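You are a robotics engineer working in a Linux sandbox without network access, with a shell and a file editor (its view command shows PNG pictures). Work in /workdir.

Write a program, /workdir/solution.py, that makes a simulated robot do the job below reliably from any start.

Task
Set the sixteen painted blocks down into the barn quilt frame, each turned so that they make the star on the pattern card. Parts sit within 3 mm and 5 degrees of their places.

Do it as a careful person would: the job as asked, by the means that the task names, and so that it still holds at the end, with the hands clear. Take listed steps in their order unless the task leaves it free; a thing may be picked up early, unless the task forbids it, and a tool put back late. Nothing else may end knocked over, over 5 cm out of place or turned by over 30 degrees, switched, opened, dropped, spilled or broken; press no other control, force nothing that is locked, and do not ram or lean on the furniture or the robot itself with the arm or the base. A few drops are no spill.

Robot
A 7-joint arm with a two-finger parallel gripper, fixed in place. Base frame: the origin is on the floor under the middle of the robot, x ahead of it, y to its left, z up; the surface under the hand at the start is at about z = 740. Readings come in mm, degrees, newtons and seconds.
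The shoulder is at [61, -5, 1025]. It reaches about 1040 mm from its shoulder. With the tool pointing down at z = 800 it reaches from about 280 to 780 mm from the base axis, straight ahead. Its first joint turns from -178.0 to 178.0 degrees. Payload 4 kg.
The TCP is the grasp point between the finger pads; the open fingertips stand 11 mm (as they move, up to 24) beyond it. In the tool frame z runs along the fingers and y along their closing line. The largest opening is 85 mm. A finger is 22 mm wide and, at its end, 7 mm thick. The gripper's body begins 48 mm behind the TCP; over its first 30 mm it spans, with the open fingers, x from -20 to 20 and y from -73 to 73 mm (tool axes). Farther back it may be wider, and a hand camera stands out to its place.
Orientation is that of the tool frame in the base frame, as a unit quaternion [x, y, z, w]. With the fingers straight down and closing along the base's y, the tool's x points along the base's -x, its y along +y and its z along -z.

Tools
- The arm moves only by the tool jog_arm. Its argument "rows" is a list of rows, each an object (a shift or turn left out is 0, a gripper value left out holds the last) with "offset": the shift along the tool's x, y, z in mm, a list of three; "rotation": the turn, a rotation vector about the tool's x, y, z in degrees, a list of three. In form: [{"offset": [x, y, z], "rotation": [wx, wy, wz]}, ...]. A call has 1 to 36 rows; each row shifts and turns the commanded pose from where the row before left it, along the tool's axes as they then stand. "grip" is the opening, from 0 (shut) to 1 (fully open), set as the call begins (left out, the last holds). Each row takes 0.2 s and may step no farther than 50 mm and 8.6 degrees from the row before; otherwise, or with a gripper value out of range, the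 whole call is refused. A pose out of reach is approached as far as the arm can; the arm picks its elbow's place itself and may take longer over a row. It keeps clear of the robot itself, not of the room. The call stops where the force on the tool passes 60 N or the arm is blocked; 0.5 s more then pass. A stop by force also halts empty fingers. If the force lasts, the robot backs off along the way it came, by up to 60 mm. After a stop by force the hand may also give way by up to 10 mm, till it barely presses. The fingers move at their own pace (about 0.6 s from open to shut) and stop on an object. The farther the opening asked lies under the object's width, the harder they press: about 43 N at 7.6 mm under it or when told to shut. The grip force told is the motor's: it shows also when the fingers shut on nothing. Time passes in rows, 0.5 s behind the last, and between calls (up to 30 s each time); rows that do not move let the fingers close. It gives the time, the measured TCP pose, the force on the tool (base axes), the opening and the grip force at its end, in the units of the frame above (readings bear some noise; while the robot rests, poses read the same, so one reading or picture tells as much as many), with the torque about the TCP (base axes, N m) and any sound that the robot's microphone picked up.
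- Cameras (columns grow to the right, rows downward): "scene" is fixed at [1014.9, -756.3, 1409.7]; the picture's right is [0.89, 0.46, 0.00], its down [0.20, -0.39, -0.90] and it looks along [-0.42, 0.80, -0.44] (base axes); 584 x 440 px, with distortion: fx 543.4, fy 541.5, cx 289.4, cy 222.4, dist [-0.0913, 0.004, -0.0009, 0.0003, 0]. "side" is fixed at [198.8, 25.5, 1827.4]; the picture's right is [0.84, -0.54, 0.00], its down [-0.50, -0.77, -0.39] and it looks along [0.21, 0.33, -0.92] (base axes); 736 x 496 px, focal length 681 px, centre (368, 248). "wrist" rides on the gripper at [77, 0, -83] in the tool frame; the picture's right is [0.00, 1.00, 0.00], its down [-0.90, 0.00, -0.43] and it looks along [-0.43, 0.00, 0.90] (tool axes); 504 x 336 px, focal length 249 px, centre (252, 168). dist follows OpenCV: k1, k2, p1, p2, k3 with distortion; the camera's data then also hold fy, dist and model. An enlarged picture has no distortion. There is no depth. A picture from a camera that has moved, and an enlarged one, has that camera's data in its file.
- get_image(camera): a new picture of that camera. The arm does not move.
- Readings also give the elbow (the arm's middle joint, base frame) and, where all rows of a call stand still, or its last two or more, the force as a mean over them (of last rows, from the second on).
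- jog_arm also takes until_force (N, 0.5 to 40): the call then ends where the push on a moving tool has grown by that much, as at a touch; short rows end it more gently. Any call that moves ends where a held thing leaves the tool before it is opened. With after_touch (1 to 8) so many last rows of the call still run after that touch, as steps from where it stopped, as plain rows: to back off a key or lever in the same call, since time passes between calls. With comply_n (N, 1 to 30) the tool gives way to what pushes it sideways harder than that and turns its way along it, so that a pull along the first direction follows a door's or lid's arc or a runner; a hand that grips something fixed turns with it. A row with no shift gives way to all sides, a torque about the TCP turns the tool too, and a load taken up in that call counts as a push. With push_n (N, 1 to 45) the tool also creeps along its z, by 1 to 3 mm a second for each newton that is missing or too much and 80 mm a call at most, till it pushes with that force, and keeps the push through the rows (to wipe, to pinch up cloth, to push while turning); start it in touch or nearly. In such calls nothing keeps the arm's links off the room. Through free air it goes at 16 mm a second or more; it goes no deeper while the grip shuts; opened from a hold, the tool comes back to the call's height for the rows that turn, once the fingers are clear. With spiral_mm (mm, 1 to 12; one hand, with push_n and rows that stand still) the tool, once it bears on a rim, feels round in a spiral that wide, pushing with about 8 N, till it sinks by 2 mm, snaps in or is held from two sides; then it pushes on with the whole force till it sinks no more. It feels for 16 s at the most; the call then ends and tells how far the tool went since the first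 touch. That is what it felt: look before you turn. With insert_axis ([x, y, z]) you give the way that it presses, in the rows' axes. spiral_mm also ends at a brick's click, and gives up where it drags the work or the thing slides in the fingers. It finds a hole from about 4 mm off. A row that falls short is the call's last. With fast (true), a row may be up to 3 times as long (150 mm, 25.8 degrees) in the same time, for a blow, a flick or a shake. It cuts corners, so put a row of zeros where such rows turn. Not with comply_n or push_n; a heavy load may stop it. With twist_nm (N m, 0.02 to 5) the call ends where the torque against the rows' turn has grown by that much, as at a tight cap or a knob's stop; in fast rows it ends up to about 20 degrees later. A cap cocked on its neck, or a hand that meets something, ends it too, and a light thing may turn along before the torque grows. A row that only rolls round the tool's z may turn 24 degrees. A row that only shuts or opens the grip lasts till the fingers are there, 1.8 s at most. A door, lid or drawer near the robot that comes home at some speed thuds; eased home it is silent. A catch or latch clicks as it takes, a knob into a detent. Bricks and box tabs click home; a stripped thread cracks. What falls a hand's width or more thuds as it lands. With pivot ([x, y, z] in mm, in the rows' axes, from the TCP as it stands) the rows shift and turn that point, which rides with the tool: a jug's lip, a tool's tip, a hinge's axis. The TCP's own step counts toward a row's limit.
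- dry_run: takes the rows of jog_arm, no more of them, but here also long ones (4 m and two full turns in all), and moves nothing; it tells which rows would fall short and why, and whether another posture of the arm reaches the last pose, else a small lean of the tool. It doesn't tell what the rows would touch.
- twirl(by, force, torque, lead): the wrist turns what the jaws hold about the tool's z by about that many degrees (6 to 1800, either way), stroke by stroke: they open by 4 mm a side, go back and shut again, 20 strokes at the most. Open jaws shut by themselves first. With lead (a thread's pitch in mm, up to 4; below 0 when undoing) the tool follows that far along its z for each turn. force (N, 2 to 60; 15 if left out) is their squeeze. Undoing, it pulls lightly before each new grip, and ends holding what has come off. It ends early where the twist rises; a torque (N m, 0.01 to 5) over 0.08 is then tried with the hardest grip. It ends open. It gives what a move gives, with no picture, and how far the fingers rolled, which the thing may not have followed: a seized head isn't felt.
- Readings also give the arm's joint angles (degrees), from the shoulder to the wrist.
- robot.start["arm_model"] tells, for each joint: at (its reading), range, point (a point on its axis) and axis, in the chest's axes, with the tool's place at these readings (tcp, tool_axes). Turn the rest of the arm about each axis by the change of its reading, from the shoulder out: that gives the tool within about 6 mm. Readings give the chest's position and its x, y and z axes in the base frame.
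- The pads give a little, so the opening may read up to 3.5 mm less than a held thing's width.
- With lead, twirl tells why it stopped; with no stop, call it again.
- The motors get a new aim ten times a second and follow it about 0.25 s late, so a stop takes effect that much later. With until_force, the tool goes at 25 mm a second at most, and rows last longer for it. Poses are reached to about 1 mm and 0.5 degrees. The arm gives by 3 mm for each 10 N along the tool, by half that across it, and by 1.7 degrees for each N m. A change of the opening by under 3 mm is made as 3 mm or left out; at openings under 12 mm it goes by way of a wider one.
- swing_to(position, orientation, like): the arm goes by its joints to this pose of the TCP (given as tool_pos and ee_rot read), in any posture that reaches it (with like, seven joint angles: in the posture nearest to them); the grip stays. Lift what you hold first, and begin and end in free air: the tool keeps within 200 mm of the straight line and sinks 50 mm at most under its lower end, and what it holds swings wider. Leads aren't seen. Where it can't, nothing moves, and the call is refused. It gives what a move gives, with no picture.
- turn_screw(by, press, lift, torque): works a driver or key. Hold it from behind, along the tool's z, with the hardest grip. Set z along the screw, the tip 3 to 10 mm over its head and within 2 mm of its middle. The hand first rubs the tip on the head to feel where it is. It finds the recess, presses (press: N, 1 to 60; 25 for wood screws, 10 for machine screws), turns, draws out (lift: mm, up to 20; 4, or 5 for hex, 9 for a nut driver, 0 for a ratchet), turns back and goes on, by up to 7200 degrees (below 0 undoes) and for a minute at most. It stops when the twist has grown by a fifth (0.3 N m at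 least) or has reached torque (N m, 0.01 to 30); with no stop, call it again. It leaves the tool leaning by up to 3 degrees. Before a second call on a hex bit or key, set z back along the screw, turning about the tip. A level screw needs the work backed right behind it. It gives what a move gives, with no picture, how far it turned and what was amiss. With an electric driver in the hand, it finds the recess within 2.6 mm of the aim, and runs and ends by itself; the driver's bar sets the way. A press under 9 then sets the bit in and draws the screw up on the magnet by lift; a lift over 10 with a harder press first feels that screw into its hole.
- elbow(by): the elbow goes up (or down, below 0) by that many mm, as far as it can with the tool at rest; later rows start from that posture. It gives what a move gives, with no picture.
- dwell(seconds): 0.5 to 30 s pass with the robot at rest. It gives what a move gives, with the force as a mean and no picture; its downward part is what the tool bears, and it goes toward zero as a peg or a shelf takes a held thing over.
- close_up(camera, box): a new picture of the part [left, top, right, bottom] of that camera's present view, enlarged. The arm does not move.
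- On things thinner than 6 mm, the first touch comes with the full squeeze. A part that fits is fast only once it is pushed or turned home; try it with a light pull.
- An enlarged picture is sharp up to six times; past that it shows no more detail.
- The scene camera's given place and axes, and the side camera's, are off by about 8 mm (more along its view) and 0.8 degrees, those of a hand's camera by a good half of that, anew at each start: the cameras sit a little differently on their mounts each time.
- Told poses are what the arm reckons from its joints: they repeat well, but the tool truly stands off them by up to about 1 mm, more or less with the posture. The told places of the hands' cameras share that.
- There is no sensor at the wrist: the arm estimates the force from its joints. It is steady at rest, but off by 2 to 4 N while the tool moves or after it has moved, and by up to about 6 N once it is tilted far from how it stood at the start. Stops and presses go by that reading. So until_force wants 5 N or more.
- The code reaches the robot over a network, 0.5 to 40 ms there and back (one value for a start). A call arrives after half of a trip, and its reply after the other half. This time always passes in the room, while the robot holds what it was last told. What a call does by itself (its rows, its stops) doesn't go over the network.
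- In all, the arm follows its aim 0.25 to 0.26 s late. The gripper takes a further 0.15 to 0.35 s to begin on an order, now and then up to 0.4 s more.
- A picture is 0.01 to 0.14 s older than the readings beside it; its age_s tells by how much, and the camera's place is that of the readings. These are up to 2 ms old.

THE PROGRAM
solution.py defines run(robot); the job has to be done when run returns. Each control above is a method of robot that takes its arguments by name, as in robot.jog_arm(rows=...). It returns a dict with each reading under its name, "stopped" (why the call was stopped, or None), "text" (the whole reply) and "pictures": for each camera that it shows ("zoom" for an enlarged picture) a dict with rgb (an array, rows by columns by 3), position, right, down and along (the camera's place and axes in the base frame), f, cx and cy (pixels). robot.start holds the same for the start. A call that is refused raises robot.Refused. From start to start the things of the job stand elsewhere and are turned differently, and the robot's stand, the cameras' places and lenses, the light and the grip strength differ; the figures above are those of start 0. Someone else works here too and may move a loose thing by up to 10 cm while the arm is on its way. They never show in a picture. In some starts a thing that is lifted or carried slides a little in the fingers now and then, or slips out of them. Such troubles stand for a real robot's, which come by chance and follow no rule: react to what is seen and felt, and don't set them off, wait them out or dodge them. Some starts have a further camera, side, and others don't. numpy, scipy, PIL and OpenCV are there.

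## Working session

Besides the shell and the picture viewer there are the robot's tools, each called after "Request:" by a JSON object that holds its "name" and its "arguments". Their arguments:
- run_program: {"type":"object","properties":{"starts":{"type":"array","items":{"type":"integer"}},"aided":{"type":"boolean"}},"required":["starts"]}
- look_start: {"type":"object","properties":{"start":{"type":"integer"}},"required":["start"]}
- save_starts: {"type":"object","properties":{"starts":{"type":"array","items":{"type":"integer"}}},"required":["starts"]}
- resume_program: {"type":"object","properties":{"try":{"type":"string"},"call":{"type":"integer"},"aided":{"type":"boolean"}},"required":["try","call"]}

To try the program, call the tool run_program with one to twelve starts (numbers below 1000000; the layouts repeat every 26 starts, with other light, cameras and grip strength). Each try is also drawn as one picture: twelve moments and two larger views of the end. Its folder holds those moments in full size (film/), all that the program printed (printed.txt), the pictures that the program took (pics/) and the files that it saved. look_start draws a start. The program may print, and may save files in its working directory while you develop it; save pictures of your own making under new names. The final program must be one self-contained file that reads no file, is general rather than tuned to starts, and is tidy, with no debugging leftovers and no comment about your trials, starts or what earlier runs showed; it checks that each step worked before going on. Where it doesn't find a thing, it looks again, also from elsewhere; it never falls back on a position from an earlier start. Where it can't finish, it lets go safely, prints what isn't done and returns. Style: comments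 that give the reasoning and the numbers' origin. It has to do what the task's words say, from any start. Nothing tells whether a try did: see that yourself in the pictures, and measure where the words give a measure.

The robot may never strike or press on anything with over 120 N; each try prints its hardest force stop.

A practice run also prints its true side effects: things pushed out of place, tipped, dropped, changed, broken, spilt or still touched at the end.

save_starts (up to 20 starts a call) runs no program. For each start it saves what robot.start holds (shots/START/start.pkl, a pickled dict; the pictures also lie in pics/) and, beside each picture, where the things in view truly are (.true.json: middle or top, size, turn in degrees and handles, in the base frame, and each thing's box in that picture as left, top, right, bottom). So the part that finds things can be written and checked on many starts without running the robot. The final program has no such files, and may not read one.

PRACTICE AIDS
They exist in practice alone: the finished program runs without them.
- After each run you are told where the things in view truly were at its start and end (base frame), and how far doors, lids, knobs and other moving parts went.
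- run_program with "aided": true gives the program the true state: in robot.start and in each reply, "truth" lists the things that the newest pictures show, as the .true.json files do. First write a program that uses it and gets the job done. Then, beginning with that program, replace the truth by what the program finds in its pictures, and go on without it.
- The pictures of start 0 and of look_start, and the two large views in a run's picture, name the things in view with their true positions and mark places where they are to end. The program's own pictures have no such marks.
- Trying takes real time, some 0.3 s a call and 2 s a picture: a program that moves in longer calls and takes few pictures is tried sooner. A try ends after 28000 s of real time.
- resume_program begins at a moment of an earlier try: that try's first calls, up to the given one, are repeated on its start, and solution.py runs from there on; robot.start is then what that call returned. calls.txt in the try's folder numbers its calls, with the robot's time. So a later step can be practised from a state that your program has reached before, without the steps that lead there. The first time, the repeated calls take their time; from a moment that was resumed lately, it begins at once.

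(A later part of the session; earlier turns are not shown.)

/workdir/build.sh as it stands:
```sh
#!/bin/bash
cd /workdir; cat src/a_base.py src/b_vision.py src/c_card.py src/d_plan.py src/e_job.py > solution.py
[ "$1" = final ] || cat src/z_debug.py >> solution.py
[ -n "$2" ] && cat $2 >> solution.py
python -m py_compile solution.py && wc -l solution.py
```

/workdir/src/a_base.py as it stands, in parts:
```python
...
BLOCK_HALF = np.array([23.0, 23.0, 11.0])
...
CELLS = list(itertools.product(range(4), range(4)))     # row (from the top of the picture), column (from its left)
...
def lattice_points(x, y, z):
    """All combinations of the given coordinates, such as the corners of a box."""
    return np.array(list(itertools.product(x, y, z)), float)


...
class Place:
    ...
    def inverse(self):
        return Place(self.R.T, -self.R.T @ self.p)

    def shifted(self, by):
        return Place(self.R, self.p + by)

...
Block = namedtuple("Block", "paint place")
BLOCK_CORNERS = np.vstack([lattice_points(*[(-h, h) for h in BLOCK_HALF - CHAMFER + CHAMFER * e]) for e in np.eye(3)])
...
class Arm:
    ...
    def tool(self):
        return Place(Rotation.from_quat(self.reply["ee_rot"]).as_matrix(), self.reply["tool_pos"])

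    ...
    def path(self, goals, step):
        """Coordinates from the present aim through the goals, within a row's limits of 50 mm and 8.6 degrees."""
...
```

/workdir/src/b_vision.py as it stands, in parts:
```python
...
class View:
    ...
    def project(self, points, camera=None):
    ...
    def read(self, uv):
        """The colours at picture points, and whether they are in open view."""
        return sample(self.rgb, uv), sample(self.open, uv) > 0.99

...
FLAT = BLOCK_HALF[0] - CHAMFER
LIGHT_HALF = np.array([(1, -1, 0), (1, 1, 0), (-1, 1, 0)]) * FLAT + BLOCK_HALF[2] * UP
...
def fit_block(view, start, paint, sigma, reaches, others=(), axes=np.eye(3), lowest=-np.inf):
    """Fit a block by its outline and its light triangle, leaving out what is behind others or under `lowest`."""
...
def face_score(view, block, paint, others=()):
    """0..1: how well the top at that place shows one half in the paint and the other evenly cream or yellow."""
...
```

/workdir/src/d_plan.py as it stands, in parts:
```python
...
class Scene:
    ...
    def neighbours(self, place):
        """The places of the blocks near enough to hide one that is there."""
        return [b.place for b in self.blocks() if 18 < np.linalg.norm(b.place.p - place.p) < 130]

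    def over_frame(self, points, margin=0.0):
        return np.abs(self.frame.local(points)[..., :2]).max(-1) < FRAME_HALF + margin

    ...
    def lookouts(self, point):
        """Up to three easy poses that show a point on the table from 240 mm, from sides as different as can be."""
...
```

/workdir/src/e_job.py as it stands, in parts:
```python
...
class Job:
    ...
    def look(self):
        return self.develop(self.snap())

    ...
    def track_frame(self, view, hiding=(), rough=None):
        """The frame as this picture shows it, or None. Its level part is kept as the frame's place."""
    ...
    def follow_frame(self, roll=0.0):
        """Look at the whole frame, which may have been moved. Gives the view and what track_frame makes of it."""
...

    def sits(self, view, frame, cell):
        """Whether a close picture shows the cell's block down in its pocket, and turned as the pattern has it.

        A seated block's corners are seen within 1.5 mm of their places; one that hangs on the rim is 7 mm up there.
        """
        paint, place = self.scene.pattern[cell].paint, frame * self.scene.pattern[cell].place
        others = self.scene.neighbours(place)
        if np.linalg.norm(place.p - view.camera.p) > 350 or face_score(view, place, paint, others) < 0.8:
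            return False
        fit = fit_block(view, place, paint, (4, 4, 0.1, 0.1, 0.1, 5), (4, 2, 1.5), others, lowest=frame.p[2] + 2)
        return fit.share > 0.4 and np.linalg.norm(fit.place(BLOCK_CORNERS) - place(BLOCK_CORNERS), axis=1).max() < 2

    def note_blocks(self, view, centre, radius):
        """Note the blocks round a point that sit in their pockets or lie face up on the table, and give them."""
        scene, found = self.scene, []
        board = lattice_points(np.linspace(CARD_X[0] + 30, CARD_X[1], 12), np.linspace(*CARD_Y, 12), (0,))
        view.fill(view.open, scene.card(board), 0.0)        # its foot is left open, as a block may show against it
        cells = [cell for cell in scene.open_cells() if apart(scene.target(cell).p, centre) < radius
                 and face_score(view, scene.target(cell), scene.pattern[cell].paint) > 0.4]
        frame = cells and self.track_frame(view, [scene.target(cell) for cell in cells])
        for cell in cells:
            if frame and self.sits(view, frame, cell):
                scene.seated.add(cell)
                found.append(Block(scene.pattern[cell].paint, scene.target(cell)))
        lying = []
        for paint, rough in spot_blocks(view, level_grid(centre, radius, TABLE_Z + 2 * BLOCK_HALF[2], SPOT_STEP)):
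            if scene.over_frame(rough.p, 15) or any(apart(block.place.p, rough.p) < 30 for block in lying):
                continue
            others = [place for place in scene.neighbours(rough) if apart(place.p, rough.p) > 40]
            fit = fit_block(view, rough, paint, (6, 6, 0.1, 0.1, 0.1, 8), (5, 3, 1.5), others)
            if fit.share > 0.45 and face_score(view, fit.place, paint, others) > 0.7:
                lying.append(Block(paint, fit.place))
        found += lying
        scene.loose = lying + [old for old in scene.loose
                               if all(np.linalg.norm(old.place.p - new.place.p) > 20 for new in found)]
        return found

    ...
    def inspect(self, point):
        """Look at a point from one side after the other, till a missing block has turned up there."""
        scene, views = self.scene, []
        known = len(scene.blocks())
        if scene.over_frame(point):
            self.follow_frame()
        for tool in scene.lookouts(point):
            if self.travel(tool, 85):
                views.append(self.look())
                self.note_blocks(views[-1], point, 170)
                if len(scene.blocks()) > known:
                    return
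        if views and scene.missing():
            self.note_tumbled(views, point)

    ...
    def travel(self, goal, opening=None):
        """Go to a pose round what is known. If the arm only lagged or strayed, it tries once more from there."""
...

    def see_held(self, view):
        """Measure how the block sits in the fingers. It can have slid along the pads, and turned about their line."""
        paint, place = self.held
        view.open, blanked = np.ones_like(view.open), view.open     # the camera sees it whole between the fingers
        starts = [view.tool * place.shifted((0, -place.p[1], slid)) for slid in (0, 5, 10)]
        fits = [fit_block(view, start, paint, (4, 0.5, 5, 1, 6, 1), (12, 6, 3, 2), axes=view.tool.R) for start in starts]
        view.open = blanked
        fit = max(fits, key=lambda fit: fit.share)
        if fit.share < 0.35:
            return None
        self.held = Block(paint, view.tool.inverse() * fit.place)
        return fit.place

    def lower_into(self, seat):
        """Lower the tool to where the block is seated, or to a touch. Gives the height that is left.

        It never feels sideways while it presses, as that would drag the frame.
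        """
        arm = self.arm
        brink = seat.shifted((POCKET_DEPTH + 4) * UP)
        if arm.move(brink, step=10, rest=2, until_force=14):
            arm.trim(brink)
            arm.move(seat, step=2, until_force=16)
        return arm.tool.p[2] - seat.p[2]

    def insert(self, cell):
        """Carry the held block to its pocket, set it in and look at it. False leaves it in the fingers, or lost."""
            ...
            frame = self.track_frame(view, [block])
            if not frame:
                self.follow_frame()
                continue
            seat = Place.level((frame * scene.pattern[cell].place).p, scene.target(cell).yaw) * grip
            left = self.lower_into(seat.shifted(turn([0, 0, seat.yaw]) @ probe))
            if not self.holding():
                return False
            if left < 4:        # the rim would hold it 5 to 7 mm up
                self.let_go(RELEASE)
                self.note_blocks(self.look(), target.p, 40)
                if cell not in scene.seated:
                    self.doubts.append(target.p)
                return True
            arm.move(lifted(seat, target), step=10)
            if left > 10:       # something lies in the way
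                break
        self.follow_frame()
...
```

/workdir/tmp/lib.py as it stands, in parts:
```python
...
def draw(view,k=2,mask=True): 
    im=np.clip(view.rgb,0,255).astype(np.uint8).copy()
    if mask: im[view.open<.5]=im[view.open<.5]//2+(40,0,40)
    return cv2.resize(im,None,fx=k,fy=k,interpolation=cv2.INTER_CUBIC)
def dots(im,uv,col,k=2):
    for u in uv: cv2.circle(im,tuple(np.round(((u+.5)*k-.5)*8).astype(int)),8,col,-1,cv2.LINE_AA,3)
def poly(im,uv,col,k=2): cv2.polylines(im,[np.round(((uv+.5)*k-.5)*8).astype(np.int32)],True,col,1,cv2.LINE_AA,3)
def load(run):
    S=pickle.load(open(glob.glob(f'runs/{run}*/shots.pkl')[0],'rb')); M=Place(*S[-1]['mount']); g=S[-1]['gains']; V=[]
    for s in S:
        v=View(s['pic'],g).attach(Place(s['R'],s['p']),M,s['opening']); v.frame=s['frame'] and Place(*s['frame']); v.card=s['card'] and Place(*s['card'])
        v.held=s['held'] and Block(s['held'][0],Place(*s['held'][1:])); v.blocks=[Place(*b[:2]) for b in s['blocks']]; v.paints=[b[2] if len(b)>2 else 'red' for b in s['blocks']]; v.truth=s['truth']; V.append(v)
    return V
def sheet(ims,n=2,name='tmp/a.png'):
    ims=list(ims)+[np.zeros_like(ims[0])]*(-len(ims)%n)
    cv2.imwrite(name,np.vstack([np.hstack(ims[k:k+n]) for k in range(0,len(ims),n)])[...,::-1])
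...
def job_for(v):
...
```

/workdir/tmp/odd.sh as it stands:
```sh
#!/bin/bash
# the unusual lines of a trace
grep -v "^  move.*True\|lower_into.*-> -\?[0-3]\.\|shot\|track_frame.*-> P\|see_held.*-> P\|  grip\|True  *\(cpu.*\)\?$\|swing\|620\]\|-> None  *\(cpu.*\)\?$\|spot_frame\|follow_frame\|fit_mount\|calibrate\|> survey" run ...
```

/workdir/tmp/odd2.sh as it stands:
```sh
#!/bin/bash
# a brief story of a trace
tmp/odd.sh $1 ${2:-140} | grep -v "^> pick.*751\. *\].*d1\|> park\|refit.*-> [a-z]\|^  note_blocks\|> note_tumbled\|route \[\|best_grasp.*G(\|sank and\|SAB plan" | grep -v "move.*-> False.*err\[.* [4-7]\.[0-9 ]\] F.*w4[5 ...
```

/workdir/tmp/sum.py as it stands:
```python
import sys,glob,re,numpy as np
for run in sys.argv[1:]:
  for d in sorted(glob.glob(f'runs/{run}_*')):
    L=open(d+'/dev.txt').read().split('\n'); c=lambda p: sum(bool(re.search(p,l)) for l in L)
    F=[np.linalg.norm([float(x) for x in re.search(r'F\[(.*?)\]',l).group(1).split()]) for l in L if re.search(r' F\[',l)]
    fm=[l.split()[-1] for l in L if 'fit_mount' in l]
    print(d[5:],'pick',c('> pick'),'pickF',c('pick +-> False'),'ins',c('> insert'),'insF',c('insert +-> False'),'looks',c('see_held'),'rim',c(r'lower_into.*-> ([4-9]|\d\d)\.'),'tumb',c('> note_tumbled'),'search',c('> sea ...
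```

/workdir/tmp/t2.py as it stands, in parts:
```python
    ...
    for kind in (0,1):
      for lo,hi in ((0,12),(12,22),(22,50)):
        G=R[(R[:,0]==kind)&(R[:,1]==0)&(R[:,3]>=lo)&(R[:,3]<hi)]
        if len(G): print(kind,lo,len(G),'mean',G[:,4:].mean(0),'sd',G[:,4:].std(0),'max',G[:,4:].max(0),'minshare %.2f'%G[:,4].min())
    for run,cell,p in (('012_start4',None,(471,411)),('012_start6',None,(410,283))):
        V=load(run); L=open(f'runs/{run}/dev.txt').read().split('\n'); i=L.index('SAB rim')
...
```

```bash
cd /workdir && cat > tmp/t3.py <<'E'
import sys,re; sys.path.insert(0,'tmp')
exec(open('tmp/lib.py').read())
from multiprocessing import Pool
def one(run):
    V=load(run); L=open(glob.glob(f'runs/{run}*/dev.txt')[0]).read().split('\n'); out=[]
    for i,l in enumerate(L):
        if l.startswith('  see_held'):
            k=int(L[i-1].split()[1]); v=V[k]; paint,place=v.held; v.open=np.ones_like(v.open); rs=[]
            for slid in (0,5,10):
                f=fit_block(v,v.tool*place.shifted((0,-place.p[1],slid)),paint,(4,0.5,5,1,6,1),(12,6,3,2),axes=v.tool.R)
                h=v.tool.inverse()*f.place; rv=Rotation.from_matrix(h.R@place.R.T).as_rotvec(degrees=True)
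                rs.append([f.share,(h.p-place.p)[0],(h.p-place.p)[2],rv[1]])
            rs=np.array(rs); b=rs[rs[:,0].argmax()]
            left=next((x.split('->')[1].strip() for x in L[i:i+12] if 'lower_into' in x),'')
            lean=Rotation.from_matrix(place.R@np.diag([1,-1,-1])).apply([0,0,1])
            if abs(b[3])>2.2 or abs(b[2])>2.5 or b[0]<.5: out.append(f'{run} {k} {paint} lean {180-v.tool.tilt:.0f} '+' '.join(str(r) for r in rs)+' left '+left)
            else: out.append(None)
    return out
if __name__=='__main__':
    runs=[d[5:] for d in sorted(glob.glob('runs/01[14]_*'))]
    R=sum(Pool(4).map(one,runs),[]); print(len(R)); print('\n'.join(filter(None,R)))
E
OMP_NUM_THREADS=1 python tmp/t3.py
```

```text
161
011_start1 17 red lean 0 [ 0.48 -0.26 -0.2  -0.41] [ 0.43 -0.49  0.48  1.  ] [ 0.42 -0.48  0.46  0.96] left 
011_start1 26 green lean 6 [ 0.09 -5.68  4.89  0.53] [ 0.07 -6.58  5.88  0.78] [ 0.09  0.46  9.25 -4.51] left 
011_start1 29 red lean 0 [ 0.5  -0.48 -0.15 -0.58] [ 0.5  -0.49 -0.13 -0.58] [ 0.49 -0.51 -0.1  -0.62] left 
011_start1 47 blue lean 18 [ 0.43 -0.46 -0.42 -0.63] [ 0.43 -0.47 -0.41 -0.66] [ 0.43 -0.49 -0.38 -0.65] left 
011_start2 29 red lean 0 [ 0.48 -0.03  2.66 -1.85] [ 0.48 -0.05  2.69 -1.86] [ 0.47 -0.07  2.72 -1.87] left 
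011_start2 40 red lean 0 [ 0.49 -0.19  0.05 -0.92] [ 0.49 -0.22  0.1  -0.94] [ 0.49 -0.24  0.13 -0.94] left 
011_start2 43 blue lean 12 [ 0.48 -1.13  0.41  0.04] [ 0.48 -1.14  0.43  0.05] [ 0.47 -1.17  0.48  0.07] left 
011_start2 51 green lean 0 [ 0.5  -1.06  0.32 -0.76] [ 0.5  -1.06  0.31 -0.78] [ 0.49 -1.09  0.36 -0.78] left 
011_start3 48 red lean 6 [ 0.48 -0.23  0.3  -0.89] [ 0.48 -0.24  0.32 -0.92] [ 0.5  -0.25  0.33 -0.96] left 
011_start8 23 blue lean 0 [ 0.46 -2.03 -0.06 -0.  ] [ 0.46 -2.05 -0.03 -0.01] [ 0.46 -2.06 -0.03 -0.07] left 
011_start8 39 green lean 0 [ 0.61 -0.07  3.56  1.2 ] [ 0.61 -0.08  3.57  1.19] [ 0.61 -0.1   3.6   1.18] left 
014_start12 10 red lean 0 [ 0.41 -0.35  0.12  0.76] [ 0.41 -0.34  0.1   0.69] [ 0.42 -0.39  0.23  0.91] left 0.0
014_start12 22 blue lean 0 [ 0.48  0.19 -1.12 -1.35] [ 0.48  0.18 -1.1  -1.34] [ 0.49  0.17 -1.09 -1.38] left 0.1
014_start12 43 red lean 0 [ 0.47 -1.11 -1.57 -0.4 ] [ 0.47 -1.13 -1.55 -0.43] [ 0.48 -1.17 -1.49 -0.48] left 0.5
014_start12 57 green lean 0 [ 0.44  0.05 -0.52 -0.61] [ 0.44  0.03 -0.5  -0.61] [ 0.44  0.   -0.46 -0.61] left -0.2
014_start15 23 blue lean 0 [ 0.49  0.32 -0.34 -0.15] [ 0.49  0.3  -0.31 -0.19] [ 0.5   0.28 -0.27 -0.22] left 0.2
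014_start15 42 green lean 0 [ 0.49  0.11 -0.12 -0.51] [ 0.49  0.1  -0.1  -0.53] [ 0.48  0.07 -0.06 -0.54] left 5.4
014_start15 70 red lean 0 [ 0.69 -0.16  6.43 -1.31] [ 0.69 -0.19  6.46 -1.32] [ 0.69 -0.19  6.48 -1.32] left 0.2
014_start17 20 blue lean 18 [ 0.41 -0.9   0.77 -6.27] [ 0.41 -0.76  0.52 -6.45] [ 0.41 -1.06  1.05 -6.09] left 3.9
014_start17 38 blue lean 0 [0.75 0.14 7.03 0.25] [0.75 0.16 7.   0.26] [0.75 0.14 7.03 0.26] left 0.4
014_start17 50 green lean 12 [0.46 0.04 0.29 0.2 ] [0.46 0.01 0.34 0.18] [0.46 0.02 0.33 0.2 ] left 0.5
014_start18 42 red lean 0 [ 0.41 -0.38  0.25  0.52] [ 0.41 -0.45  0.4   0.68] [ 0.43 -0.52  0.55  0.84] left -0.5
014_start19 11 blue lean 0 [ 0.49 -0.45 -0.25 -0.52] [ 0.49 -0.47 -0.22 -0.54] [ 0.49 -0.48 -0.19 -0.55] left 0.5
014_start19 17 red lean 0 [ 0.7  -0.02  6.12 -0.67] [ 0.7  -0.04  6.15 -0.68] [ 0.7  -0.05  6.18 -0.69] left 0.6
014_start19 20 red lean 6 [ 0.45  0.06 -0.42 -0.2 ] [ 0.46  0.06 -0.41 -0.24] [ 0.46  0.03 -0.37 -0.23] left 0.1
014_start19 23 red lean 12 [ 0.48 -0.26 -0.18 -0.36] [ 0.48 -0.31 -0.1  -0.45] [ 0.48 -0.31 -0.09 -0.45] left 0.2
014_start20 21 red lean 0 [ 0.46 -0.5   0.14 -0.12] [ 0.47 -0.69  0.64  0.51] [ 0.47 -0.75  0.76  0.63] left 0.3
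```

```bash
cd /workdir && python - <<'E'
s=open('tmp/t2.py').read()
s=s.replace("for lo,hi in ((0,12),(12,22),(22,50)):","for lo,hi in ((12,17),(17,22),(22,26),(26,30),(30,50)):").replace("print(kind,lo,len(G),'mean',G[:,4:].mean(0),'sd',G[:,4:].std(0),'max',G[:,4:].max(0),'minshare %.2f'%G[:,4].min())","print(kind,lo,len(G),'dist %.0f'%G[:,2].mean(),'meanup',np.percentile(G[:,5],(0,50,90,100)),'maxup',np.percentile(G[:,6],(0,50,90,97,100)))")
s=s[:s.index("    for run,cell,p in")].replace('Pool(4)','Pool(2)')
open('tmp/t2.py','w').write(s)
E
OMP_NUM_THREADS=1 python tmp/t2.py
cat > tmp/t3.py <<'E'
import sys,re; sys.path.insert(0,'tmp')
exec(open('tmp/lib.py').read())
from multiprocessing import Pool
def one(run):
    V=load(run); L=open(glob.glob(f'runs/{run}*/dev.txt')[0]).read().split('\n'); out=[]
    for i,l in enumerate(L):
        if l.startswith('  see_held'):
            k=int(L[i-1].split()[1]); v=V[k]; paint,place=v.held; v.open=np.ones_like(v.open); rs=[]
            for sg in (0.1,6):
                f=max((fit_block(v,v.tool*place.shifted((0,-place.p[1],slid)),paint,(4,0.5,5,1 if sg>1 else 1,sg,1),(12,6,3,2),axes=v.tool.R) for slid in (0,6)),key=lambda f:f.share)
                h=v.tool.inverse()*f.place; rv=Rotation.from_matrix(h.R@place.R.T).as_rotvec(degrees=True)
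                rs.append([f.share,(h.p-place.p)[0],(h.p-place.p)[2],rv[1]])
            rs=np.array(rs)
            left=next((x.split('->')[1].strip() for x in L[i:i+12] if 'lower_into' in x),'')
            if abs(rs[1,3])>1.5 or rs[0,0]<.38 or rs[1,0]-rs[0,0]>.06: out.append(f'{run} {k} {paint} lean {180-v.tool.tilt:.0f} '+' '.join(str(r) for r in rs)+' left '+left)
            else: out.append(None)
    return out
if __name__=='__main__':
    runs=[d[5:] for d in sorted(glob.glob('runs/01[1234]_*'))]
    R=sum(Pool(2).map(one,runs),[]); print(len(R)); print('\n'.join(filter(None,R)))
E
OMP_NUM_THREADS=1 python tmp/t3.py
```

```text
kind bad | dist obliq share meanup maxup angle xy
[[  0.     1.   203.85   0.32   0.65   3.4    4.56   2.05   0.17]
 [  1.     1.   285.75  17.53   0.6    3.04   6.4    7.43   0.24]
 [  1.     1.   275.51   7.45   0.79   2.85   6.13   6.62   0.14]]
0 12 3 dist 189 meanup [0.11 0.21 0.57 0.66] maxup [1.45 2.22 2.38 2.41 2.42]
0 17 5 dist 196 meanup [-0.21  0.61  0.94  1.11] maxup [0.72 1.27 1.82 1.85 1.86]
0 22 92 dist 192 meanup [-1.31  0.22  0.82  1.2 ] maxup [-0.78  0.84  1.78  2.01  2.39]
0 26 24 dist 191 meanup [-0.81  0.27  0.86  1.31] maxup [0.06 0.75 1.6  2.03 2.33]
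0 30 18 dist 190 meanup [-0.53  0.24  0.67  1.25] maxup [-0.18  0.93  1.93  2.82  3.16]
1 12 12 dist 276 meanup [-0.62  0.51  1.93  2.2 ] maxup [0.17 1.97 3.15 4.01 4.42]
1 17 67 dist 282 meanup [-0.87  1.01  1.92  2.88] maxup [-0.34  2.02  3.34  4.08  4.52]
1 22 27 dist 291 meanup [-0.36  0.55  1.74  2.35] maxup [0.35 1.9  3.55 4.29 4.31]
1 26 41 dist 303 meanup [-0.76  0.21  0.89  1.9 ] maxup [-0.69  0.76  1.48  2.2   2.6 ]
1 30 98 dist 316 meanup [-1.06  0.07  0.82  1.57] maxup [-0.6   0.75  1.6   2.21  2.58]
263
011_start1 26 green lean 6 [ 0.08 -6.26  5.1   0.  ] [ 0.09 -5.68  4.89  0.53] left 
011_start2 29 red lean 0 [ 0.41  0.01  2.62 -0.02] [ 0.48 -0.06  2.7  -1.86] left 
011_start8 39 green lean 0 [ 0.52 -0.49  3.97  0.07] [ 0.61 -0.07  3.56  1.2 ] left 
011_start8 45 green lean 12 [ 0.58 -0.58  0.52  0.05] [ 0.65 -0.16  0.21  1.31] left 
013_start10 72 green lean 1 [  0.38   3.82 -10.87   0.01] [  0.71   4.   -10.41   7.18] left 
013_start11 8 red lean 6 [ 0.44 -0.03 -0.51 -0.02] [ 0.48 -0.51  0.29 -1.54] left 
013_start11 16 blue lean 0 [ 0.49 -0.3  -0.63 -0.03] [ 0.56 -0.61 -0.16 -1.91] left 
013_start11 31 red lean 0 [ 0.48 -0.2  -0.18 -0.03] [ 0.55 -0.4   0.1  -1.53] left 
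013_start11 40 green lean 6 [ 0.51  0.86 -0.98 -0.03] [ 0.55  0.74 -0.78 -1.62] left 
013_start11 43 red lean 6 [ 0.36 -0.68  1.45  0.02] [ 0.51 -0.24  0.68  3.65] left 
014_start12 46 green lean 6 [ 0.51 -0.52 -0.71 -0.01] [ 0.46 -0.22 -2.4  -4.53] left 0.5
014_start15 14 blue lean 18 [ 0.52 -0.05  0.65  0.04] [0.58 0.15 0.44 1.93] left 0.6
014_start15 70 red lean 0 [ 0.6   0.05  6.17 -0.06] [ 0.69 -0.16  6.43 -1.31] left 0.2
014_start17 20 blue lean 18 [ 0.35  0.52  0.14 -0.01] [ 0.41 -0.88  0.77 -6.4 ] left 3.9
014_start18 27 red lean 0 [ 0.59 -0.41 -0.27  0.07] [ 0.67 -0.17 -0.37  1.04] left 0.9
```

```bash
cd /workdir && cat > tmp/t1.py <<'E'
import sys; sys.path.insert(0,'tmp')
exec(open('tmp/lib.py').read())
ims=[]
for run,k in (('014_start17',20),('014_start12',46),('014_start12',10),('013_start11',43)):
    v=load(run)[k]; paint,place=v.held; v.open=np.ones_like(v.open)
    f=fit_block(v,v.tool*place.shifted((0,-place.p[1],0)),paint,(4,0.5,5,1,.1,1),(12,6,3,2),axes=v.tool.R); t=f.place
    K=6; im=draw(v,K,False); im=(255*(im/255)**.7).astype(np.uint8); uv=v.project(t(BLOCK_CORNERS)); 
    poly(im,cv2.convexHull(uv.astype(np.float32))[:,0],(255,0,255),K); poly(im,v.project(t(LIGHT_HALF)),(0,255,0),K); dots(im,f.matches[1],(0,255,255),K)
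    c=(uv.mean(0)*K).astype(int); r=int(np.ptp(uv,axis=0).max()*K*.57); im=np.pad(im,((600,600),(600,600),(0,0)))[c[1]+600-r:c[1]+600+r,c[0]+600-r:c[0]+600+r]
    ims.append(cv2.resize(im,(600,600),interpolation=cv2.INTER_AREA))
sheet(ims,2)
E
python tmp/t1.py
```

```text
(no output)
```

View /workdir/tmp/a.png

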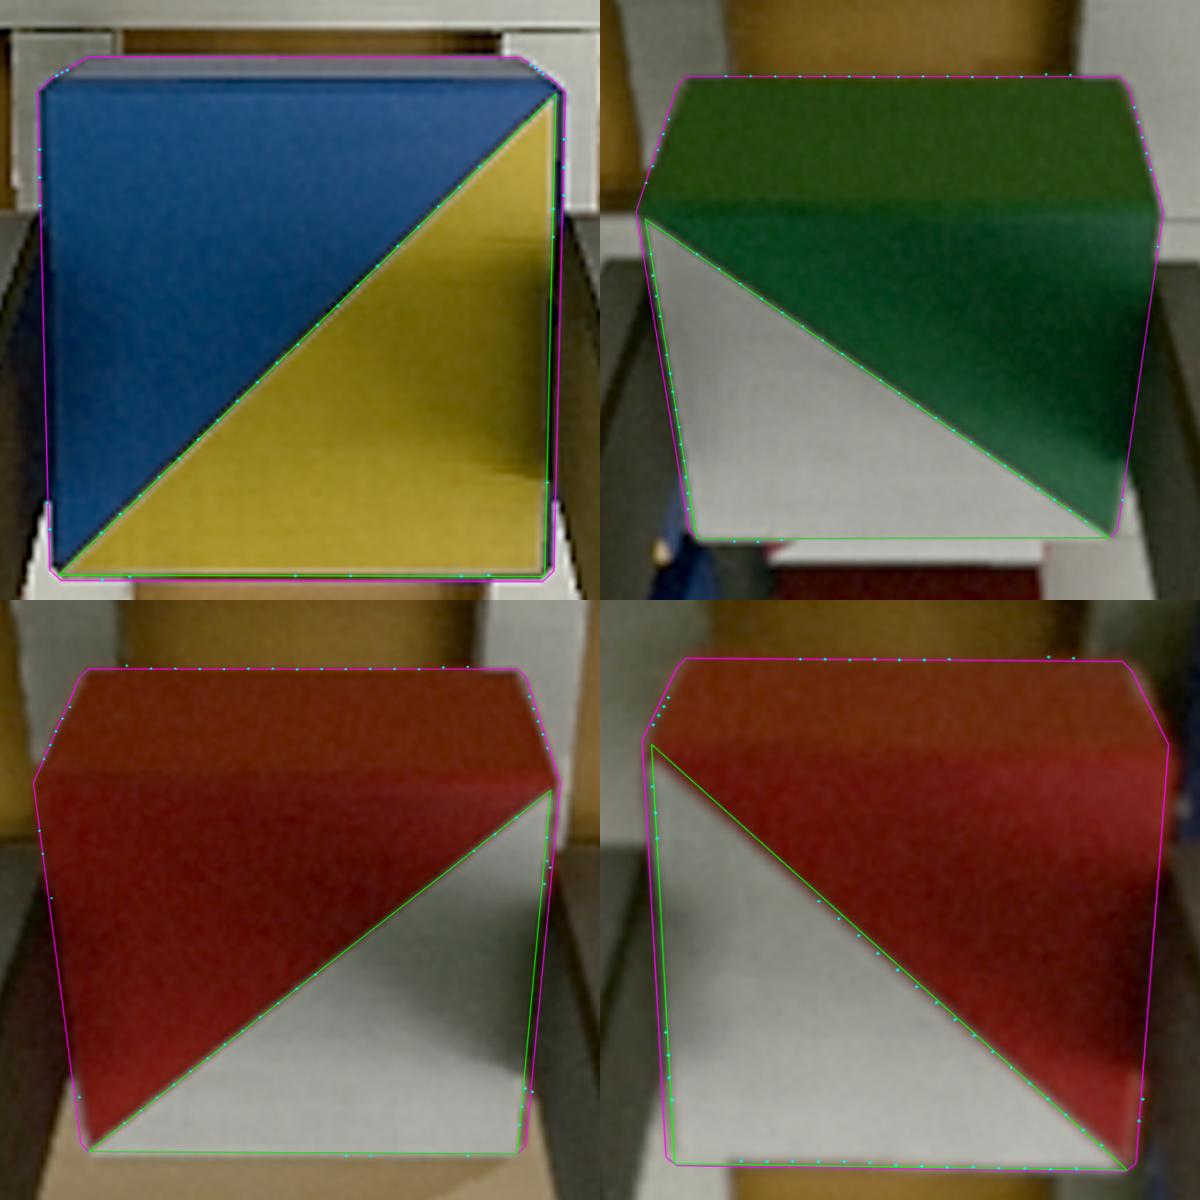

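```bash
cd /workdir && python - <<'E'
p='src/e_job.py'; s=open(p).read()
def rep(a,b,new):
    global s
    i=s.index(a); j=s.index(b,i); s=s[:i]+new+s[j:]
rep("    def sits(self","    def note_blocks(self",'''    def sits(self, view, frame, cell):
        """Whether a close picture shows the cell's block down in its pocket, and turned as the pattern has it.

        A seated block's corners are seen within about 2 mm of their places; one that hangs on the rim has two 6 mm up.
        """
        paint, place = self.scene.pattern[cell].paint, frame * self.scene.pattern[cell].place
        others = self.scene.neighbours(place)
        if np.linalg.norm(place.p - view.camera.p) > 350 or face_score(view, place, paint, others) < 0.8:
            return False
        fit = fit_block(view, place, paint, (0.5, 0.5, 4, 6, 6, 1), (4, 2, 1.5), others, lowest=frame.p[2] + 2)
        top = lattice_points((-FLAT, FLAT), (-FLAT, FLAT), BLOCK_HALF[2:])
        return fit.share > 0.4 and np.linalg.norm(fit.place(top) - place(top), axis=1).max() < 3

''')
rep("    def see_held(self, view):","    def lower_into(self",'''    def see_held(self, view):
        """Measure how the block sits in the fingers. It can have slid along the pads, and turned about their line."""
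        paint, place = self.held
        starts = [view.tool * place.shifted((0, -place.p[1], slid)) for slid in (0, 6)]

        def best_fit(turning):
            return max((fit_block(view, start, paint, (4, 0.5, 5, 1, turning, 1), (12, 6, 3, 2), axes=view.tool.R)
                        for start in starts), key=lambda fit: fit.share)

        view.open, blanked = np.ones_like(view.open), view.open     # the camera sees it whole between the fingers
        straight, turned = best_fit(0.1), best_fit(6)
        view.open = blanked
        # Gloss can hide the near side, which feigns a turn; so a turn has to explain clearly more.
        fit = turned if turned.share > straight.share + 0.1 else straight
        if fit.share < 0.28:        # less than elsewhere, as the fingers shade two of its edges
            return None
        self.held = Block(paint, view.tool.inverse() * fit.place)
        return fit.place

''')
s=s.replace("            if left < 4:        # the rim would hold it 5 to 7 mm up\n","            if left < 2:        # the rim would hold it 5 to 7 mm up, or 3 with one edge in\n")
s=s.replace('''        if scene.over_frame(point):
            self.follow_frame()
        for tool in scene.lookouts(point):
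            if self.travel(tool, 85):
                views.append(self.look())
''','''        for tool in scene.lookouts(point):
            if self.travel(tool, 85):
                views.append(self.look())
                if scene.over_frame(point) and not self.track_frame(views[-1]):
                    self.follow_frame()
''')
open(p,'w').write(s)
E
./build.sh dev; cat > tmp/t4.py <<'E'
import sys,re; sys.path.insert(0,'tmp')
exec(open('tmp/lib.py').read())
for run in ('014_start17','014_start12','011_start8','014_start20'):
    V=load(run); ok=[]
    for v in V[-2:]:
        j=job_for(v); fr=j.track_frame(v); ok.append({c for c in CELLS if j.sits(v,fr,c)})
    print(run,[len(o) for o in ok],set(CELLS)-ok[0]-ok[1])
v=load('014_start17')[21]; j=job_for(v); print(j.sits(v,j.track_frame(v),(1,2)))
E
python tmp/t4.py
```

```text
1575 solution.py
014_start17 [13, 13] {(1, 2)}
014_start12 [9, 11] {(0, 2), (1, 2), (2, 2)}
011_start8 [12, 12] set()
014_start20 [12, 15] set()
False
```

Request:
{"name": "run_program", "arguments": {"starts": [17,21,22,23,24,25]}}

```text
start 17: the program ran to its end; ended at 440 s after 289 calls; force stops 0; side effects: none; picture: runs/015_start17/film.png
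truly, at the start (base frame, mm): barn quilt frame middle [445.0, 302.0, 750.0], turned -45.0 degrees; quilt block middle [274.0, 192.0, 751.0], turned -73.0 degrees; quilt block middle [573.0, -71.0, 751.0], turned -111.0 degrees; quilt block middle [122.0, 523.0, 751.0], turned 136.0 degrees; quilt block middle [597.0, 44.0, 751.0], turned -26.0 degrees; quilt block middle [256.0, 391.0, 751.0], turned 78.0 degrees; quilt block middle [218.0, 494.0, 751.0], turned -110.0 degrees; quilt block middle [618.0, 136.0, 751.0], turned -30.0 degrees; quilt block middle [164.0, 320.0, 751.0], turned -149.0 degrees; quilt block middle [715.0, 164.0, 751.0], turned 91.0 degrees; quilt block middle [782.0, 127.0, 751.0], turned -48.0 degrees; quilt block middle [703.0, 54.0, 751.0], turned -22.0 degrees; quilt block middle [313.0, 537.0, 751.0], turned -13.0 degrees; quilt block middle [230.0, 697.0, 751.0], turned -29.0 degrees; quilt block middle [350.0, 679.0, 751.0], turned 131.0 degrees; quilt block middle [169.0, 608.0, 751.0], turned 84.0 degrees
truly, at the end (base frame, mm): barn quilt frame middle [445.0, 302.0, 750.0], turned -45.0 degrees; quilt block middle [445.0, 260.0, 765.0], turned -45.0 degrees; quilt block middle [402.0, 302.0, 765.0], turned -135.0 degrees; quilt block middle [445.0, 344.0, 765.0], turned 135.0 degrees; quilt block middle [487.0, 303.0, 765.0], turned 45.0 degrees; quilt block middle [360.0, 260.0, 765.0], turned 45.0 degrees; quilt block middle [360.0, 346.0, 765.0], turned -135.0 degrees; quilt block middle [529.0, 259.0, 765.0], turned 45.0 degrees; quilt block middle [487.0, 387.0, 765.0], turned 135.0 degrees; quilt block middle [486.0, 217.0, 765.0], turned 135.0 degrees; quilt block middle [401.0, 218.0, 765.0], turned -45.0 degrees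; quilt block middle [530.0, 345.0, 765.0], turned -135.0 degrees; quilt block middle [402.0, 387.0, 765.0], turned -45.0 degrees; quilt block middle [572.0, 302.0, 765.0], turned -45.0 degrees; quilt block middle [445.0, 430.0, 765.0], turned 45.0 degrees; quilt block middle [317.0, 303.0, 765.0], turned 134.0 degrees
seated 16 loose 0 t 440.0 shots 63

start 21: the program ran to its end; ended at 437 s after 297 calls; force stops 0; side effects: none; picture: runs/015_start21/film.png
truly, at the start (base frame, mm): barn quilt frame middle [463.0, 336.0, 750.0], turned -45.0 degrees; quilt block middle [829.0, 202.0, 751.0], turned -60.0 degrees; quilt block middle [508.0, 26.0, 751.0], turned -150.0 degrees; quilt block middle [135.0, 434.0, 751.0], turned -3.0 degrees; quilt block middle [589.0, 127.0, 751.0], turned -146.0 degrees; quilt block middle [308.0, 609.0, 751.0], turned -84.0 degrees; quilt block middle [215.0, 392.0, 751.0], turned 171.0 degrees; quilt block middle [730.0, 148.0, 751.0], turned 139.0 degrees; quilt block middle [363.0, 533.0, 751.0], turned 92.0 degrees; quilt block middle [638.0, 237.0, 751.0], turned -172.0 degrees; quilt block middle [688.0, -10.0, 751.0], turned 113.0 degrees; quilt block middle [695.0, 290.0, 751.0], turned -58.0 degrees; quilt block middle [271.0, 497.0, 751.0], turned -73.0 degrees; quilt block middle [240.0, 663.0, 751.0], turned -80.0 degrees; quilt block middle [316.0, 215.0, 751.0], turned 127.0 degrees; quilt block middle [437.0, 717.0, 751.0], turned 87.0 degrees
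truly, at the end (base frame, mm): barn quilt frame middle [463.0, 336.0, 750.0], turned -45.0 degrees; quilt block middle [463.0, 378.0, 765.0], turned 135.0 degrees; quilt block middle [421.0, 335.0, 765.0], turned -135.0 degrees; quilt block middle [505.0, 336.0, 765.0], turned 45.0 degrees; quilt block middle [463.0, 294.0, 765.0], turned -45.0 degrees; quilt block middle [548.0, 378.0, 765.0], turned -135.0 degrees; quilt block middle [506.0, 421.0, 765.0], turned 135.0 degrees; quilt block middle [505.0, 251.0, 765.0], turned 135.0 degrees; quilt block middle [378.0, 294.0, 765.0], turned 45.0 degrees; quilt block middle [378.0, 378.0, 765.0], turned -135.0 degrees; quilt block middle [547.0, 293.0, 765.0], turned 45.0 degrees; quilt block middle [420.0, 251.0, 765.0], turned -45.0 degrees; quilt block middle [421.0, 420.0, 765.0], turned -45.0 degrees; quilt block middle [590.0, 336.0, 765.0], turned -45.0 degrees; quilt block middle [336.0, 336.0, 765.0], turned 135.0 degrees; quilt block middle [463.0, 463.0, 765.0], turned 45.0 degrees
seated 16 loose 0 t 437.0 shots 65

start 22: the program ran to its end; ended at 491 s after 324 calls; force stops 0; side effects: none; picture: runs/015_start22/film.png
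truly, at the start (base frame, mm): barn quilt frame middle [521.0, 306.0, 750.0], turned -41.0 degrees; quilt block middle [587.0, 48.0, 751.0], turned 38.0 degrees; quilt block middle [409.0, 135.0, 751.0], turned 18.0 degrees; quilt block middle [311.0, 513.0, 751.0], turned -50.0 degrees; quilt block middle [771.0, 139.0, 751.0], turned -71.0 degrees; quilt block middle [213.0, 492.0, 751.0], turned -136.0 degrees; quilt block middle [194.0, 406.0, 751.0], turned -88.0 degrees; quilt block middle [681.0, 72.0, 751.0], turned 97.0 degrees; quilt block middle [329.0, 677.0, 751.0], turned 162.0 degrees; quilt block middle [798.0, 236.0, 751.0], turned 108.0 degrees; quilt block middle [680.0, 185.0, 751.0], turned -52.0 degrees; quilt block middle [757.0, 14.0, 751.0], turned 174.0 degrees; quilt block middle [397.0, 455.0, 751.0], turned -20.0 degrees; quilt block middle [471.0, 563.0, 751.0], turned -56.0 degrees; quilt block middle [134.0, 456.0, 751.0], turned 69.0 degrees; quilt block middle [267.0, 597.0, 751.0], turned -156.0 degrees
truly, at the end (base frame, mm): barn quilt frame middle [521.0, 306.0, 750.0], turned -41.0 degrees; quilt block middle [525.0, 264.0, 765.0], turned -41.0 degrees; quilt block middle [563.0, 310.0, 765.0], turned 49.0 degrees; quilt block middle [479.0, 304.0, 765.0], turned -131.0 degrees; quilt block middle [519.0, 349.0, 765.0], turned 139.0 degrees; quilt block middle [603.0, 355.0, 765.0], turned -131.0 degrees; quilt block middle [433.0, 343.0, 765.0], turned -131.0 degrees; quilt block middle [558.0, 394.0, 765.0], turned 139.0 degrees; quilt block middle [609.0, 270.0, 765.0], turned 49.0 degrees; quilt block middle [439.0, 258.0, 765.0], turned 49.0 degrees; quilt block middle [485.0, 218.0, 765.0], turned -41.0 degrees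; quilt block middle [569.0, 224.0, 765.0], turned 139.0 degrees; quilt block middle [473.0, 388.0, 765.0], turned -41.0 degrees; quilt block middle [530.0, 179.0, 765.0], turned -131.0 degrees; quilt block middle [394.0, 297.0, 765.0], turned 139.0 degrees; quilt block middle [649.0, 316.0, 765.0], turned -41.0 degrees
seated 16 loose 0 t 490.8 shots 71

start 23: the program ran to its end; ended at 443 s after 287 calls; force stops 0; side effects: none; picture: runs/015_start23/film.png
truly, at the start (base frame, mm): barn quilt frame middle [568.0, 337.0, 750.0], turned -132.0 degrees; quilt block middle [476.0, 141.0, 751.0], turned -115.0 degrees; quilt block middle [693.0, 143.0, 751.0], turned -93.0 degrees; quilt block middle [261.0, 353.0, 751.0], turned 25.0 degrees; quilt block middle [677.0, -66.0, 751.0], turned 9.0 degrees; quilt block middle [455.0, 555.0, 751.0], turned -26.0 degrees; quilt block middle [178.0, 438.0, 751.0], turned -162.0 degrees; quilt block middle [861.0, 227.0, 751.0], turned -45.0 degrees; quilt block middle [381.0, 248.0, 751.0], turned 125.0 degrees; quilt block middle [830.0, 66.0, 751.0], turned -58.0 degrees; quilt block middle [767.0, 8.0, 751.0], turned -29.0 degrees; quilt block middle [754.0, 225.0, 751.0], turned 4.0 degrees; quilt block middle [363.0, 431.0, 751.0], turned -90.0 degrees; quilt block middle [358.0, 732.0, 751.0], turned 117.0 degrees; quilt block middle [386.0, 635.0, 751.0], turned -104.0 degrees; quilt block middle [244.0, 599.0, 751.0], turned -86.0 degrees
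truly, at the end (base frame, mm): barn quilt frame middle [568.0, 337.0, 750.0], turned -132.0 degrees; quilt block middle [570.0, 295.0, 765.0], turned -42.0 degrees; quilt block middle [566.0, 380.0, 765.0], turned 138.0 degrees; quilt block middle [610.0, 339.0, 765.0], turned 48.0 degrees; quilt block middle [525.0, 335.0, 765.0], turned -132.0 degrees; quilt block middle [531.0, 250.0, 765.0], turned -42.0 degrees; quilt block middle [481.0, 375.0, 765.0], turned -132.0 degrees; quilt block middle [655.0, 300.0, 765.0], turned 48.0 degrees; quilt block middle [606.0, 424.0, 765.0], turned 138.0 degrees; quilt block middle [650.0, 385.0, 765.0], turned -132.0 degrees; quilt block middle [615.0, 255.0, 765.0], turned 139.0 degrees; quilt block middle [486.0, 290.0, 765.0], turned 48.0 degrees; quilt block middle [520.0, 419.0, 765.0], turned -42.0 degrees; quilt block middle [695.0, 344.0, 765.0], turned -41.0 degrees; quilt block middle [440.0, 330.0, 765.0], turned 138.0 degrees; quilt block middle [561.0, 464.0, 765.0], turned 48.0 degrees
seated 16 loose 0 t 443.0 shots 64

start 24: the program ran to its end; ended at 421 s after 275 calls; force stops 0; side effects: none; picture: runs/015_start24/film.png
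truly, at the start (base frame, mm): barn quilt frame middle [477.0, 407.0, 750.0], turned -42.0 degrees; quilt block middle [542.0, 114.0, 751.0], turned -53.0 degrees; quilt block middle [566.0, 37.0, 751.0], turned -26.0 degrees; quilt block middle [333.0, 273.0, 751.0], turned -149.0 degrees; quilt block middle [454.0, 142.0, 751.0], turned 85.0 degrees; quilt block middle [79.0, 550.0, 751.0], turned -143.0 degrees; quilt block middle [240.0, 603.0, 751.0], turned 17.0 degrees; quilt block middle [683.0, 204.0, 751.0], turned 16.0 degrees; quilt block middle [144.0, 469.0, 751.0], turned -35.0 degrees; quilt block middle [659.0, 317.0, 751.0], turned -169.0 degrees; quilt block middle [760.0, 292.0, 751.0], turned 163.0 degrees; quilt block middle [742.0, 151.0, 751.0], turned -3.0 degrees; quilt block middle [335.0, 623.0, 751.0], turned 166.0 degrees; quilt block middle [415.0, 648.0, 751.0], turned -121.0 degrees; quilt block middle [171.0, 659.0, 751.0], turned 162.0 degrees; quilt block middle [242.0, 740.0, 751.0], turned -158.0 degrees
truly, at the end (base frame, mm): barn quilt frame middle [477.0, 406.0, 750.0], turned -42.0 degrees; quilt block middle [479.0, 364.0, 765.0], turned -42.0 degrees; quilt block middle [435.0, 404.0, 765.0], turned -132.0 degrees; quilt block middle [519.0, 409.0, 765.0], turned 48.0 degrees; quilt block middle [476.0, 449.0, 765.0], turned 138.0 degrees; quilt block middle [438.0, 320.0, 765.0], turned -42.0 degrees; quilt block middle [394.0, 360.0, 765.0], turned 47.0 degrees; quilt block middle [565.0, 368.0, 765.0], turned 48.0 degrees; quilt block middle [431.0, 489.0, 765.0], turned -42.0 degrees; quilt block middle [560.0, 452.0, 765.0], turned -132.0 degrees; quilt block middle [523.0, 324.0, 765.0], turned 138.0 degrees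; quilt block middle [390.0, 446.0, 765.0], turned -133.0 degrees; quilt block middle [516.0, 493.0, 765.0], turned 137.0 degrees; quilt block middle [605.0, 412.0, 765.0], turned -42.0 degrees; quilt block middle [483.0, 279.0, 765.0], turned -132.0 degrees; quilt block middle [471.0, 533.0, 765.0], turned 47.0 degrees
seated 16 loose 0 t 421.4 shots 62

start 25: the program ran to its end; ended at 435 s after 292 calls; force stops 0; side effects: none; picture: runs/015_start25/film.png
truly, at the start (base frame, mm): barn quilt frame middle [415.0, 414.0, 750.0], turned -45.0 degrees; quilt block middle [343.0, 191.0, 751.0], turned -133.0 degrees; quilt block middle [601.0, 156.0, 751.0], turned 138.0 degrees; quilt block middle [99.0, 535.0, 751.0], turned 92.0 degrees; quilt block middle [576.0, 243.0, 751.0], turned 166.0 degrees; quilt block middle [268.0, 276.0, 751.0], turned -2.0 degrees; quilt block middle [18.0, 568.0, 751.0], turned 147.0 degrees; quilt block middle [789.0, 380.0, 751.0], turned -84.0 degrees; quilt block middle [180.0, 721.0, 751.0], turned 173.0 degrees; quilt block middle [484.0, 166.0, 751.0], turned 22.0 degrees; quilt block middle [681.0, 274.0, 751.0], turned -110.0 degrees; quilt block middle [515.0, 36.0, 751.0], turned 86.0 degrees; quilt block middle [233.0, 587.0, 751.0], turned -34.0 degrees; quilt block middle [332.0, 607.0, 751.0], turned -23.0 degrees; quilt block middle [304.0, 742.0, 751.0], turned -43.0 degrees; quilt block middle [69.0, 644.0, 751.0], turned -126.0 degrees
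truly, at the end (base frame, mm): barn quilt frame middle [415.0, 414.0, 750.0], turned -45.0 degrees; quilt block middle [373.0, 414.0, 765.0], turned -135.0 degrees; quilt block middle [415.0, 456.0, 765.0], turned 135.0 degrees; quilt block middle [458.0, 414.0, 765.0], turned 45.0 degrees; quilt block middle [416.0, 371.0, 765.0], turned -45.0 degrees; quilt block middle [373.0, 328.0, 765.0], turned -45.0 degrees; quilt block middle [500.0, 457.0, 765.0], turned -135.0 degrees; quilt block middle [458.0, 499.0, 765.0], turned 135.0 degrees; quilt block middle [458.0, 329.0, 765.0], turned 135.0 degrees; quilt block middle [501.0, 371.0, 765.0], turned 45.0 degrees; quilt block middle [331.0, 456.0, 765.0], turned -135.0 degrees; quilt block middle [330.0, 371.0, 765.0], turned 45.0 degrees; quilt block middle [372.0, 499.0, 765.0], turned -45.0 degrees; quilt block middle [415.0, 540.0, 765.0], turned 45.0 degrees; quilt block middle [416.0, 287.0, 765.0], turned -135.0 degrees; quilt block middle [543.0, 414.0, 765.0], turned -45.0 degrees
seated 16 loose 0 t 434.7 shots 64
```

```bash
cd /workdir && python tmp/sum.py 015 | cut -c1-200; for s in 17 21 22 23 24 25; do echo == $s; tmp/odd2.sh 015_start$s 130 | grep -v "find_card\|note_strays.*\[\] *$\|^> pick.*751\. *\].*d0\|check_frame"; done; ls runs/015_start23/film | tail -4
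```

```text
015_start17 pick 18 pickF 2 ins 16 insF 0 looks 16 rim 0 tumb 0 search 0 park 0 rec 2 insp 4 chk 1 follow 2 left 2 mvF 2 via 2 noroute 0 swing 1 Fmax 4 cal ['0.18'] seated 16 loose 0 t 440.0 shots 63
015_start21 pick 19 pickF 1 ins 17 insF 1 looks 16 rim 0 tumb 0 search 0 park 1 rec 2 insp 3 chk 1 follow 2 left 1 mvF 1 via 0 noroute 0 swing 1 Fmax 3 cal ['0.17'] seated 16 loose 0 t 437.0 shots 65
015_start22 pick 20 pickF 1 ins 18 insF 2 looks 19 rim 3 tumb 1 search 0 park 1 rec 3 insp 4 chk 1 follow 2 left 3 mvF 5 via 0 noroute 0 swing 1 Fmax 15 cal ['0.3'] seated 16 loose 0 t 490.8 shots 71
015_start23 pick 18 pickF 0 ins 16 insF 0 looks 16 rim 0 tumb 0 search 0 park 2 rec 0 insp 3 chk 1 follow 2 left 0 mvF 0 via 0 noroute 0 swing 0 Fmax 3 cal ['0.22'] seated 16 loose 0 t 443.0 shots 64
015_start24 pick 17 pickF 1 ins 16 insF 0 looks 17 rim 1 tumb 0 search 0 park 0 rec 1 insp 3 chk 1 follow 2 left 0 mvF 1 via 0 noroute 0 swing 0 Fmax 6 cal ['0.22'] seated 16 loose 0 t 421.4 shots 62
015_start25 pick 19 pickF 1 ins 16 insF 0 looks 16 rim 0 tumb 0 search 0 park 2 rec 1 insp 2 chk 1 follow 2 left 0 mvF 0 via 0 noroute 0 swing 1 Fmax 5 cal ['0.22'] seated 16 loose 0 t 434.7 shots 64
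== 17
  note_strays [[view, view, view, view, view, view, view]] -> None [[288.6 194.2 751. ], [312.1  82.7 751. ], [407.  -40.1 751. ],
> inspect [[288.6 194.2 751. ]]
  move [P([163.6 320.1 823.1] y31.3 t0.0)] -> False t194 err[ 0.2 -0.1  0.4] F[-0.3 -1.1 -0.8] w33.9 stopped in row 3: the held th
  pick  -> False  
> recover []
> inspect [[163.5 319.7 801.1]]
> inspect [[401.  218.3 764.5]]
  move [P([347.2 676.8 824.2] y-139.3 t12.0)] -> False t406 err[-0.2  0.5  0.3] F[-0.8  0.9 -1.2] w33.9 stopped in row 3: the held
  pick  -> False  
> recover []
> inspect [[349.  679.8 801.1]]
== 21
  pick  -> False  
> recover []
> inspect [[270.7 496.9 751. ]]
  move [P([335.3 335.8 823.3] y44.9 t0.1)] -> False t188 err[ 190.1 -263.9    0.2] F[ 0.9 -0.5 -0.2] w33.5 stopped in row 5: the h
  insert  -> False  
> recover []
> inspect [[525.8  72.1 801.2]]
> inspect [[505.1 336.1 764.7]]
== 22
  move [P([572.4 227.4 822.7] y49.2 t12.1)] -> False t265 err[ 69.2 -79.6   0.6] F[-0.1 -1.1  0.5] w33.6 stopped in row 6: the hel
  insert  -> False  
> recover []
> inspect [[640.2 144.6 801.6]]
  move [P([569.8 225.4 802.4] y-41.1 t0.4)] -> False t282 err[-0.6 -0.9 18.6] F[ 0.5 -0.8  1.3] w34.4 stopped in row 1: the held t
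  lower_into [P([569.8 225.4 791.4] y-41.1 t0.4)] -> 29.6  
  insert  -> False  
> recover []
> inspect [[569.2 224.4 794.8]]
  fit_tumbled 3 P([571.8 224.9 771.7] y-34.7 t9.8) tilt 10 area 955
> pick [red:P([571.8 224.9 771.7] y-34.7 t9.8), G(c1.4 P([ 1.7  0.  22.9] y0.0 t6.0) o61 d1)]
  lower_into [P([520.7 348.1 786.5] y-40.9 t12.2)] -> 6.8  
  lower_into [P([520.5 348.8 786.4] y-40.9 t12.2)] -> 6.7  
  move [P([793.3 234.  823.8] y18.0 t18.0)] -> False t418 err[-0.5 -0.4 -0.3] F[ 0.4 -1.1  0.8] w34.0 stopped in row 3: the held t
  pick  -> False  
> recover []
> inspect [[798.1 236.5 801. ]]
> inspect [[603.8 355.3 765.4]]
== 23
  note_strays [[view, view, view, view, view, view, view]] -> None [[371.1 256.1 751. ]] 
> inspect [[371.1 256.1 751. ]]
> inspect [[650.4 383.3 765.9]]
> inspect [[605.  423.4 765.9]]
== 24
  note_strays [[view, view, view, view, view, view, view]] -> None [[337.9 258.  751. ], [334.6 169.9 751. ], [478.1  16.8 751. ]]
> inspect [[337.9 258.  751. ]]
  pick  -> False  
> recover []
> inspect [[335.2 622.6 751. ]]
  lower_into [P([605.3 411.1 788.8] y138.2 t6.1)] -> 5.1  
> inspect [[523.4 323.6 764.9]]
== 25
  note_strays [[view, view, view, view, view, view, view]] -> None [[273.2 282.7 751. ]] 
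> inspect [[273.2 282.7 751. ]]
  pick  -> False  
> recover []
> inspect [[179.3 720.3 751. ]]
08_246s.png
09_309s.png
10_362s.png
11_443s.png
```

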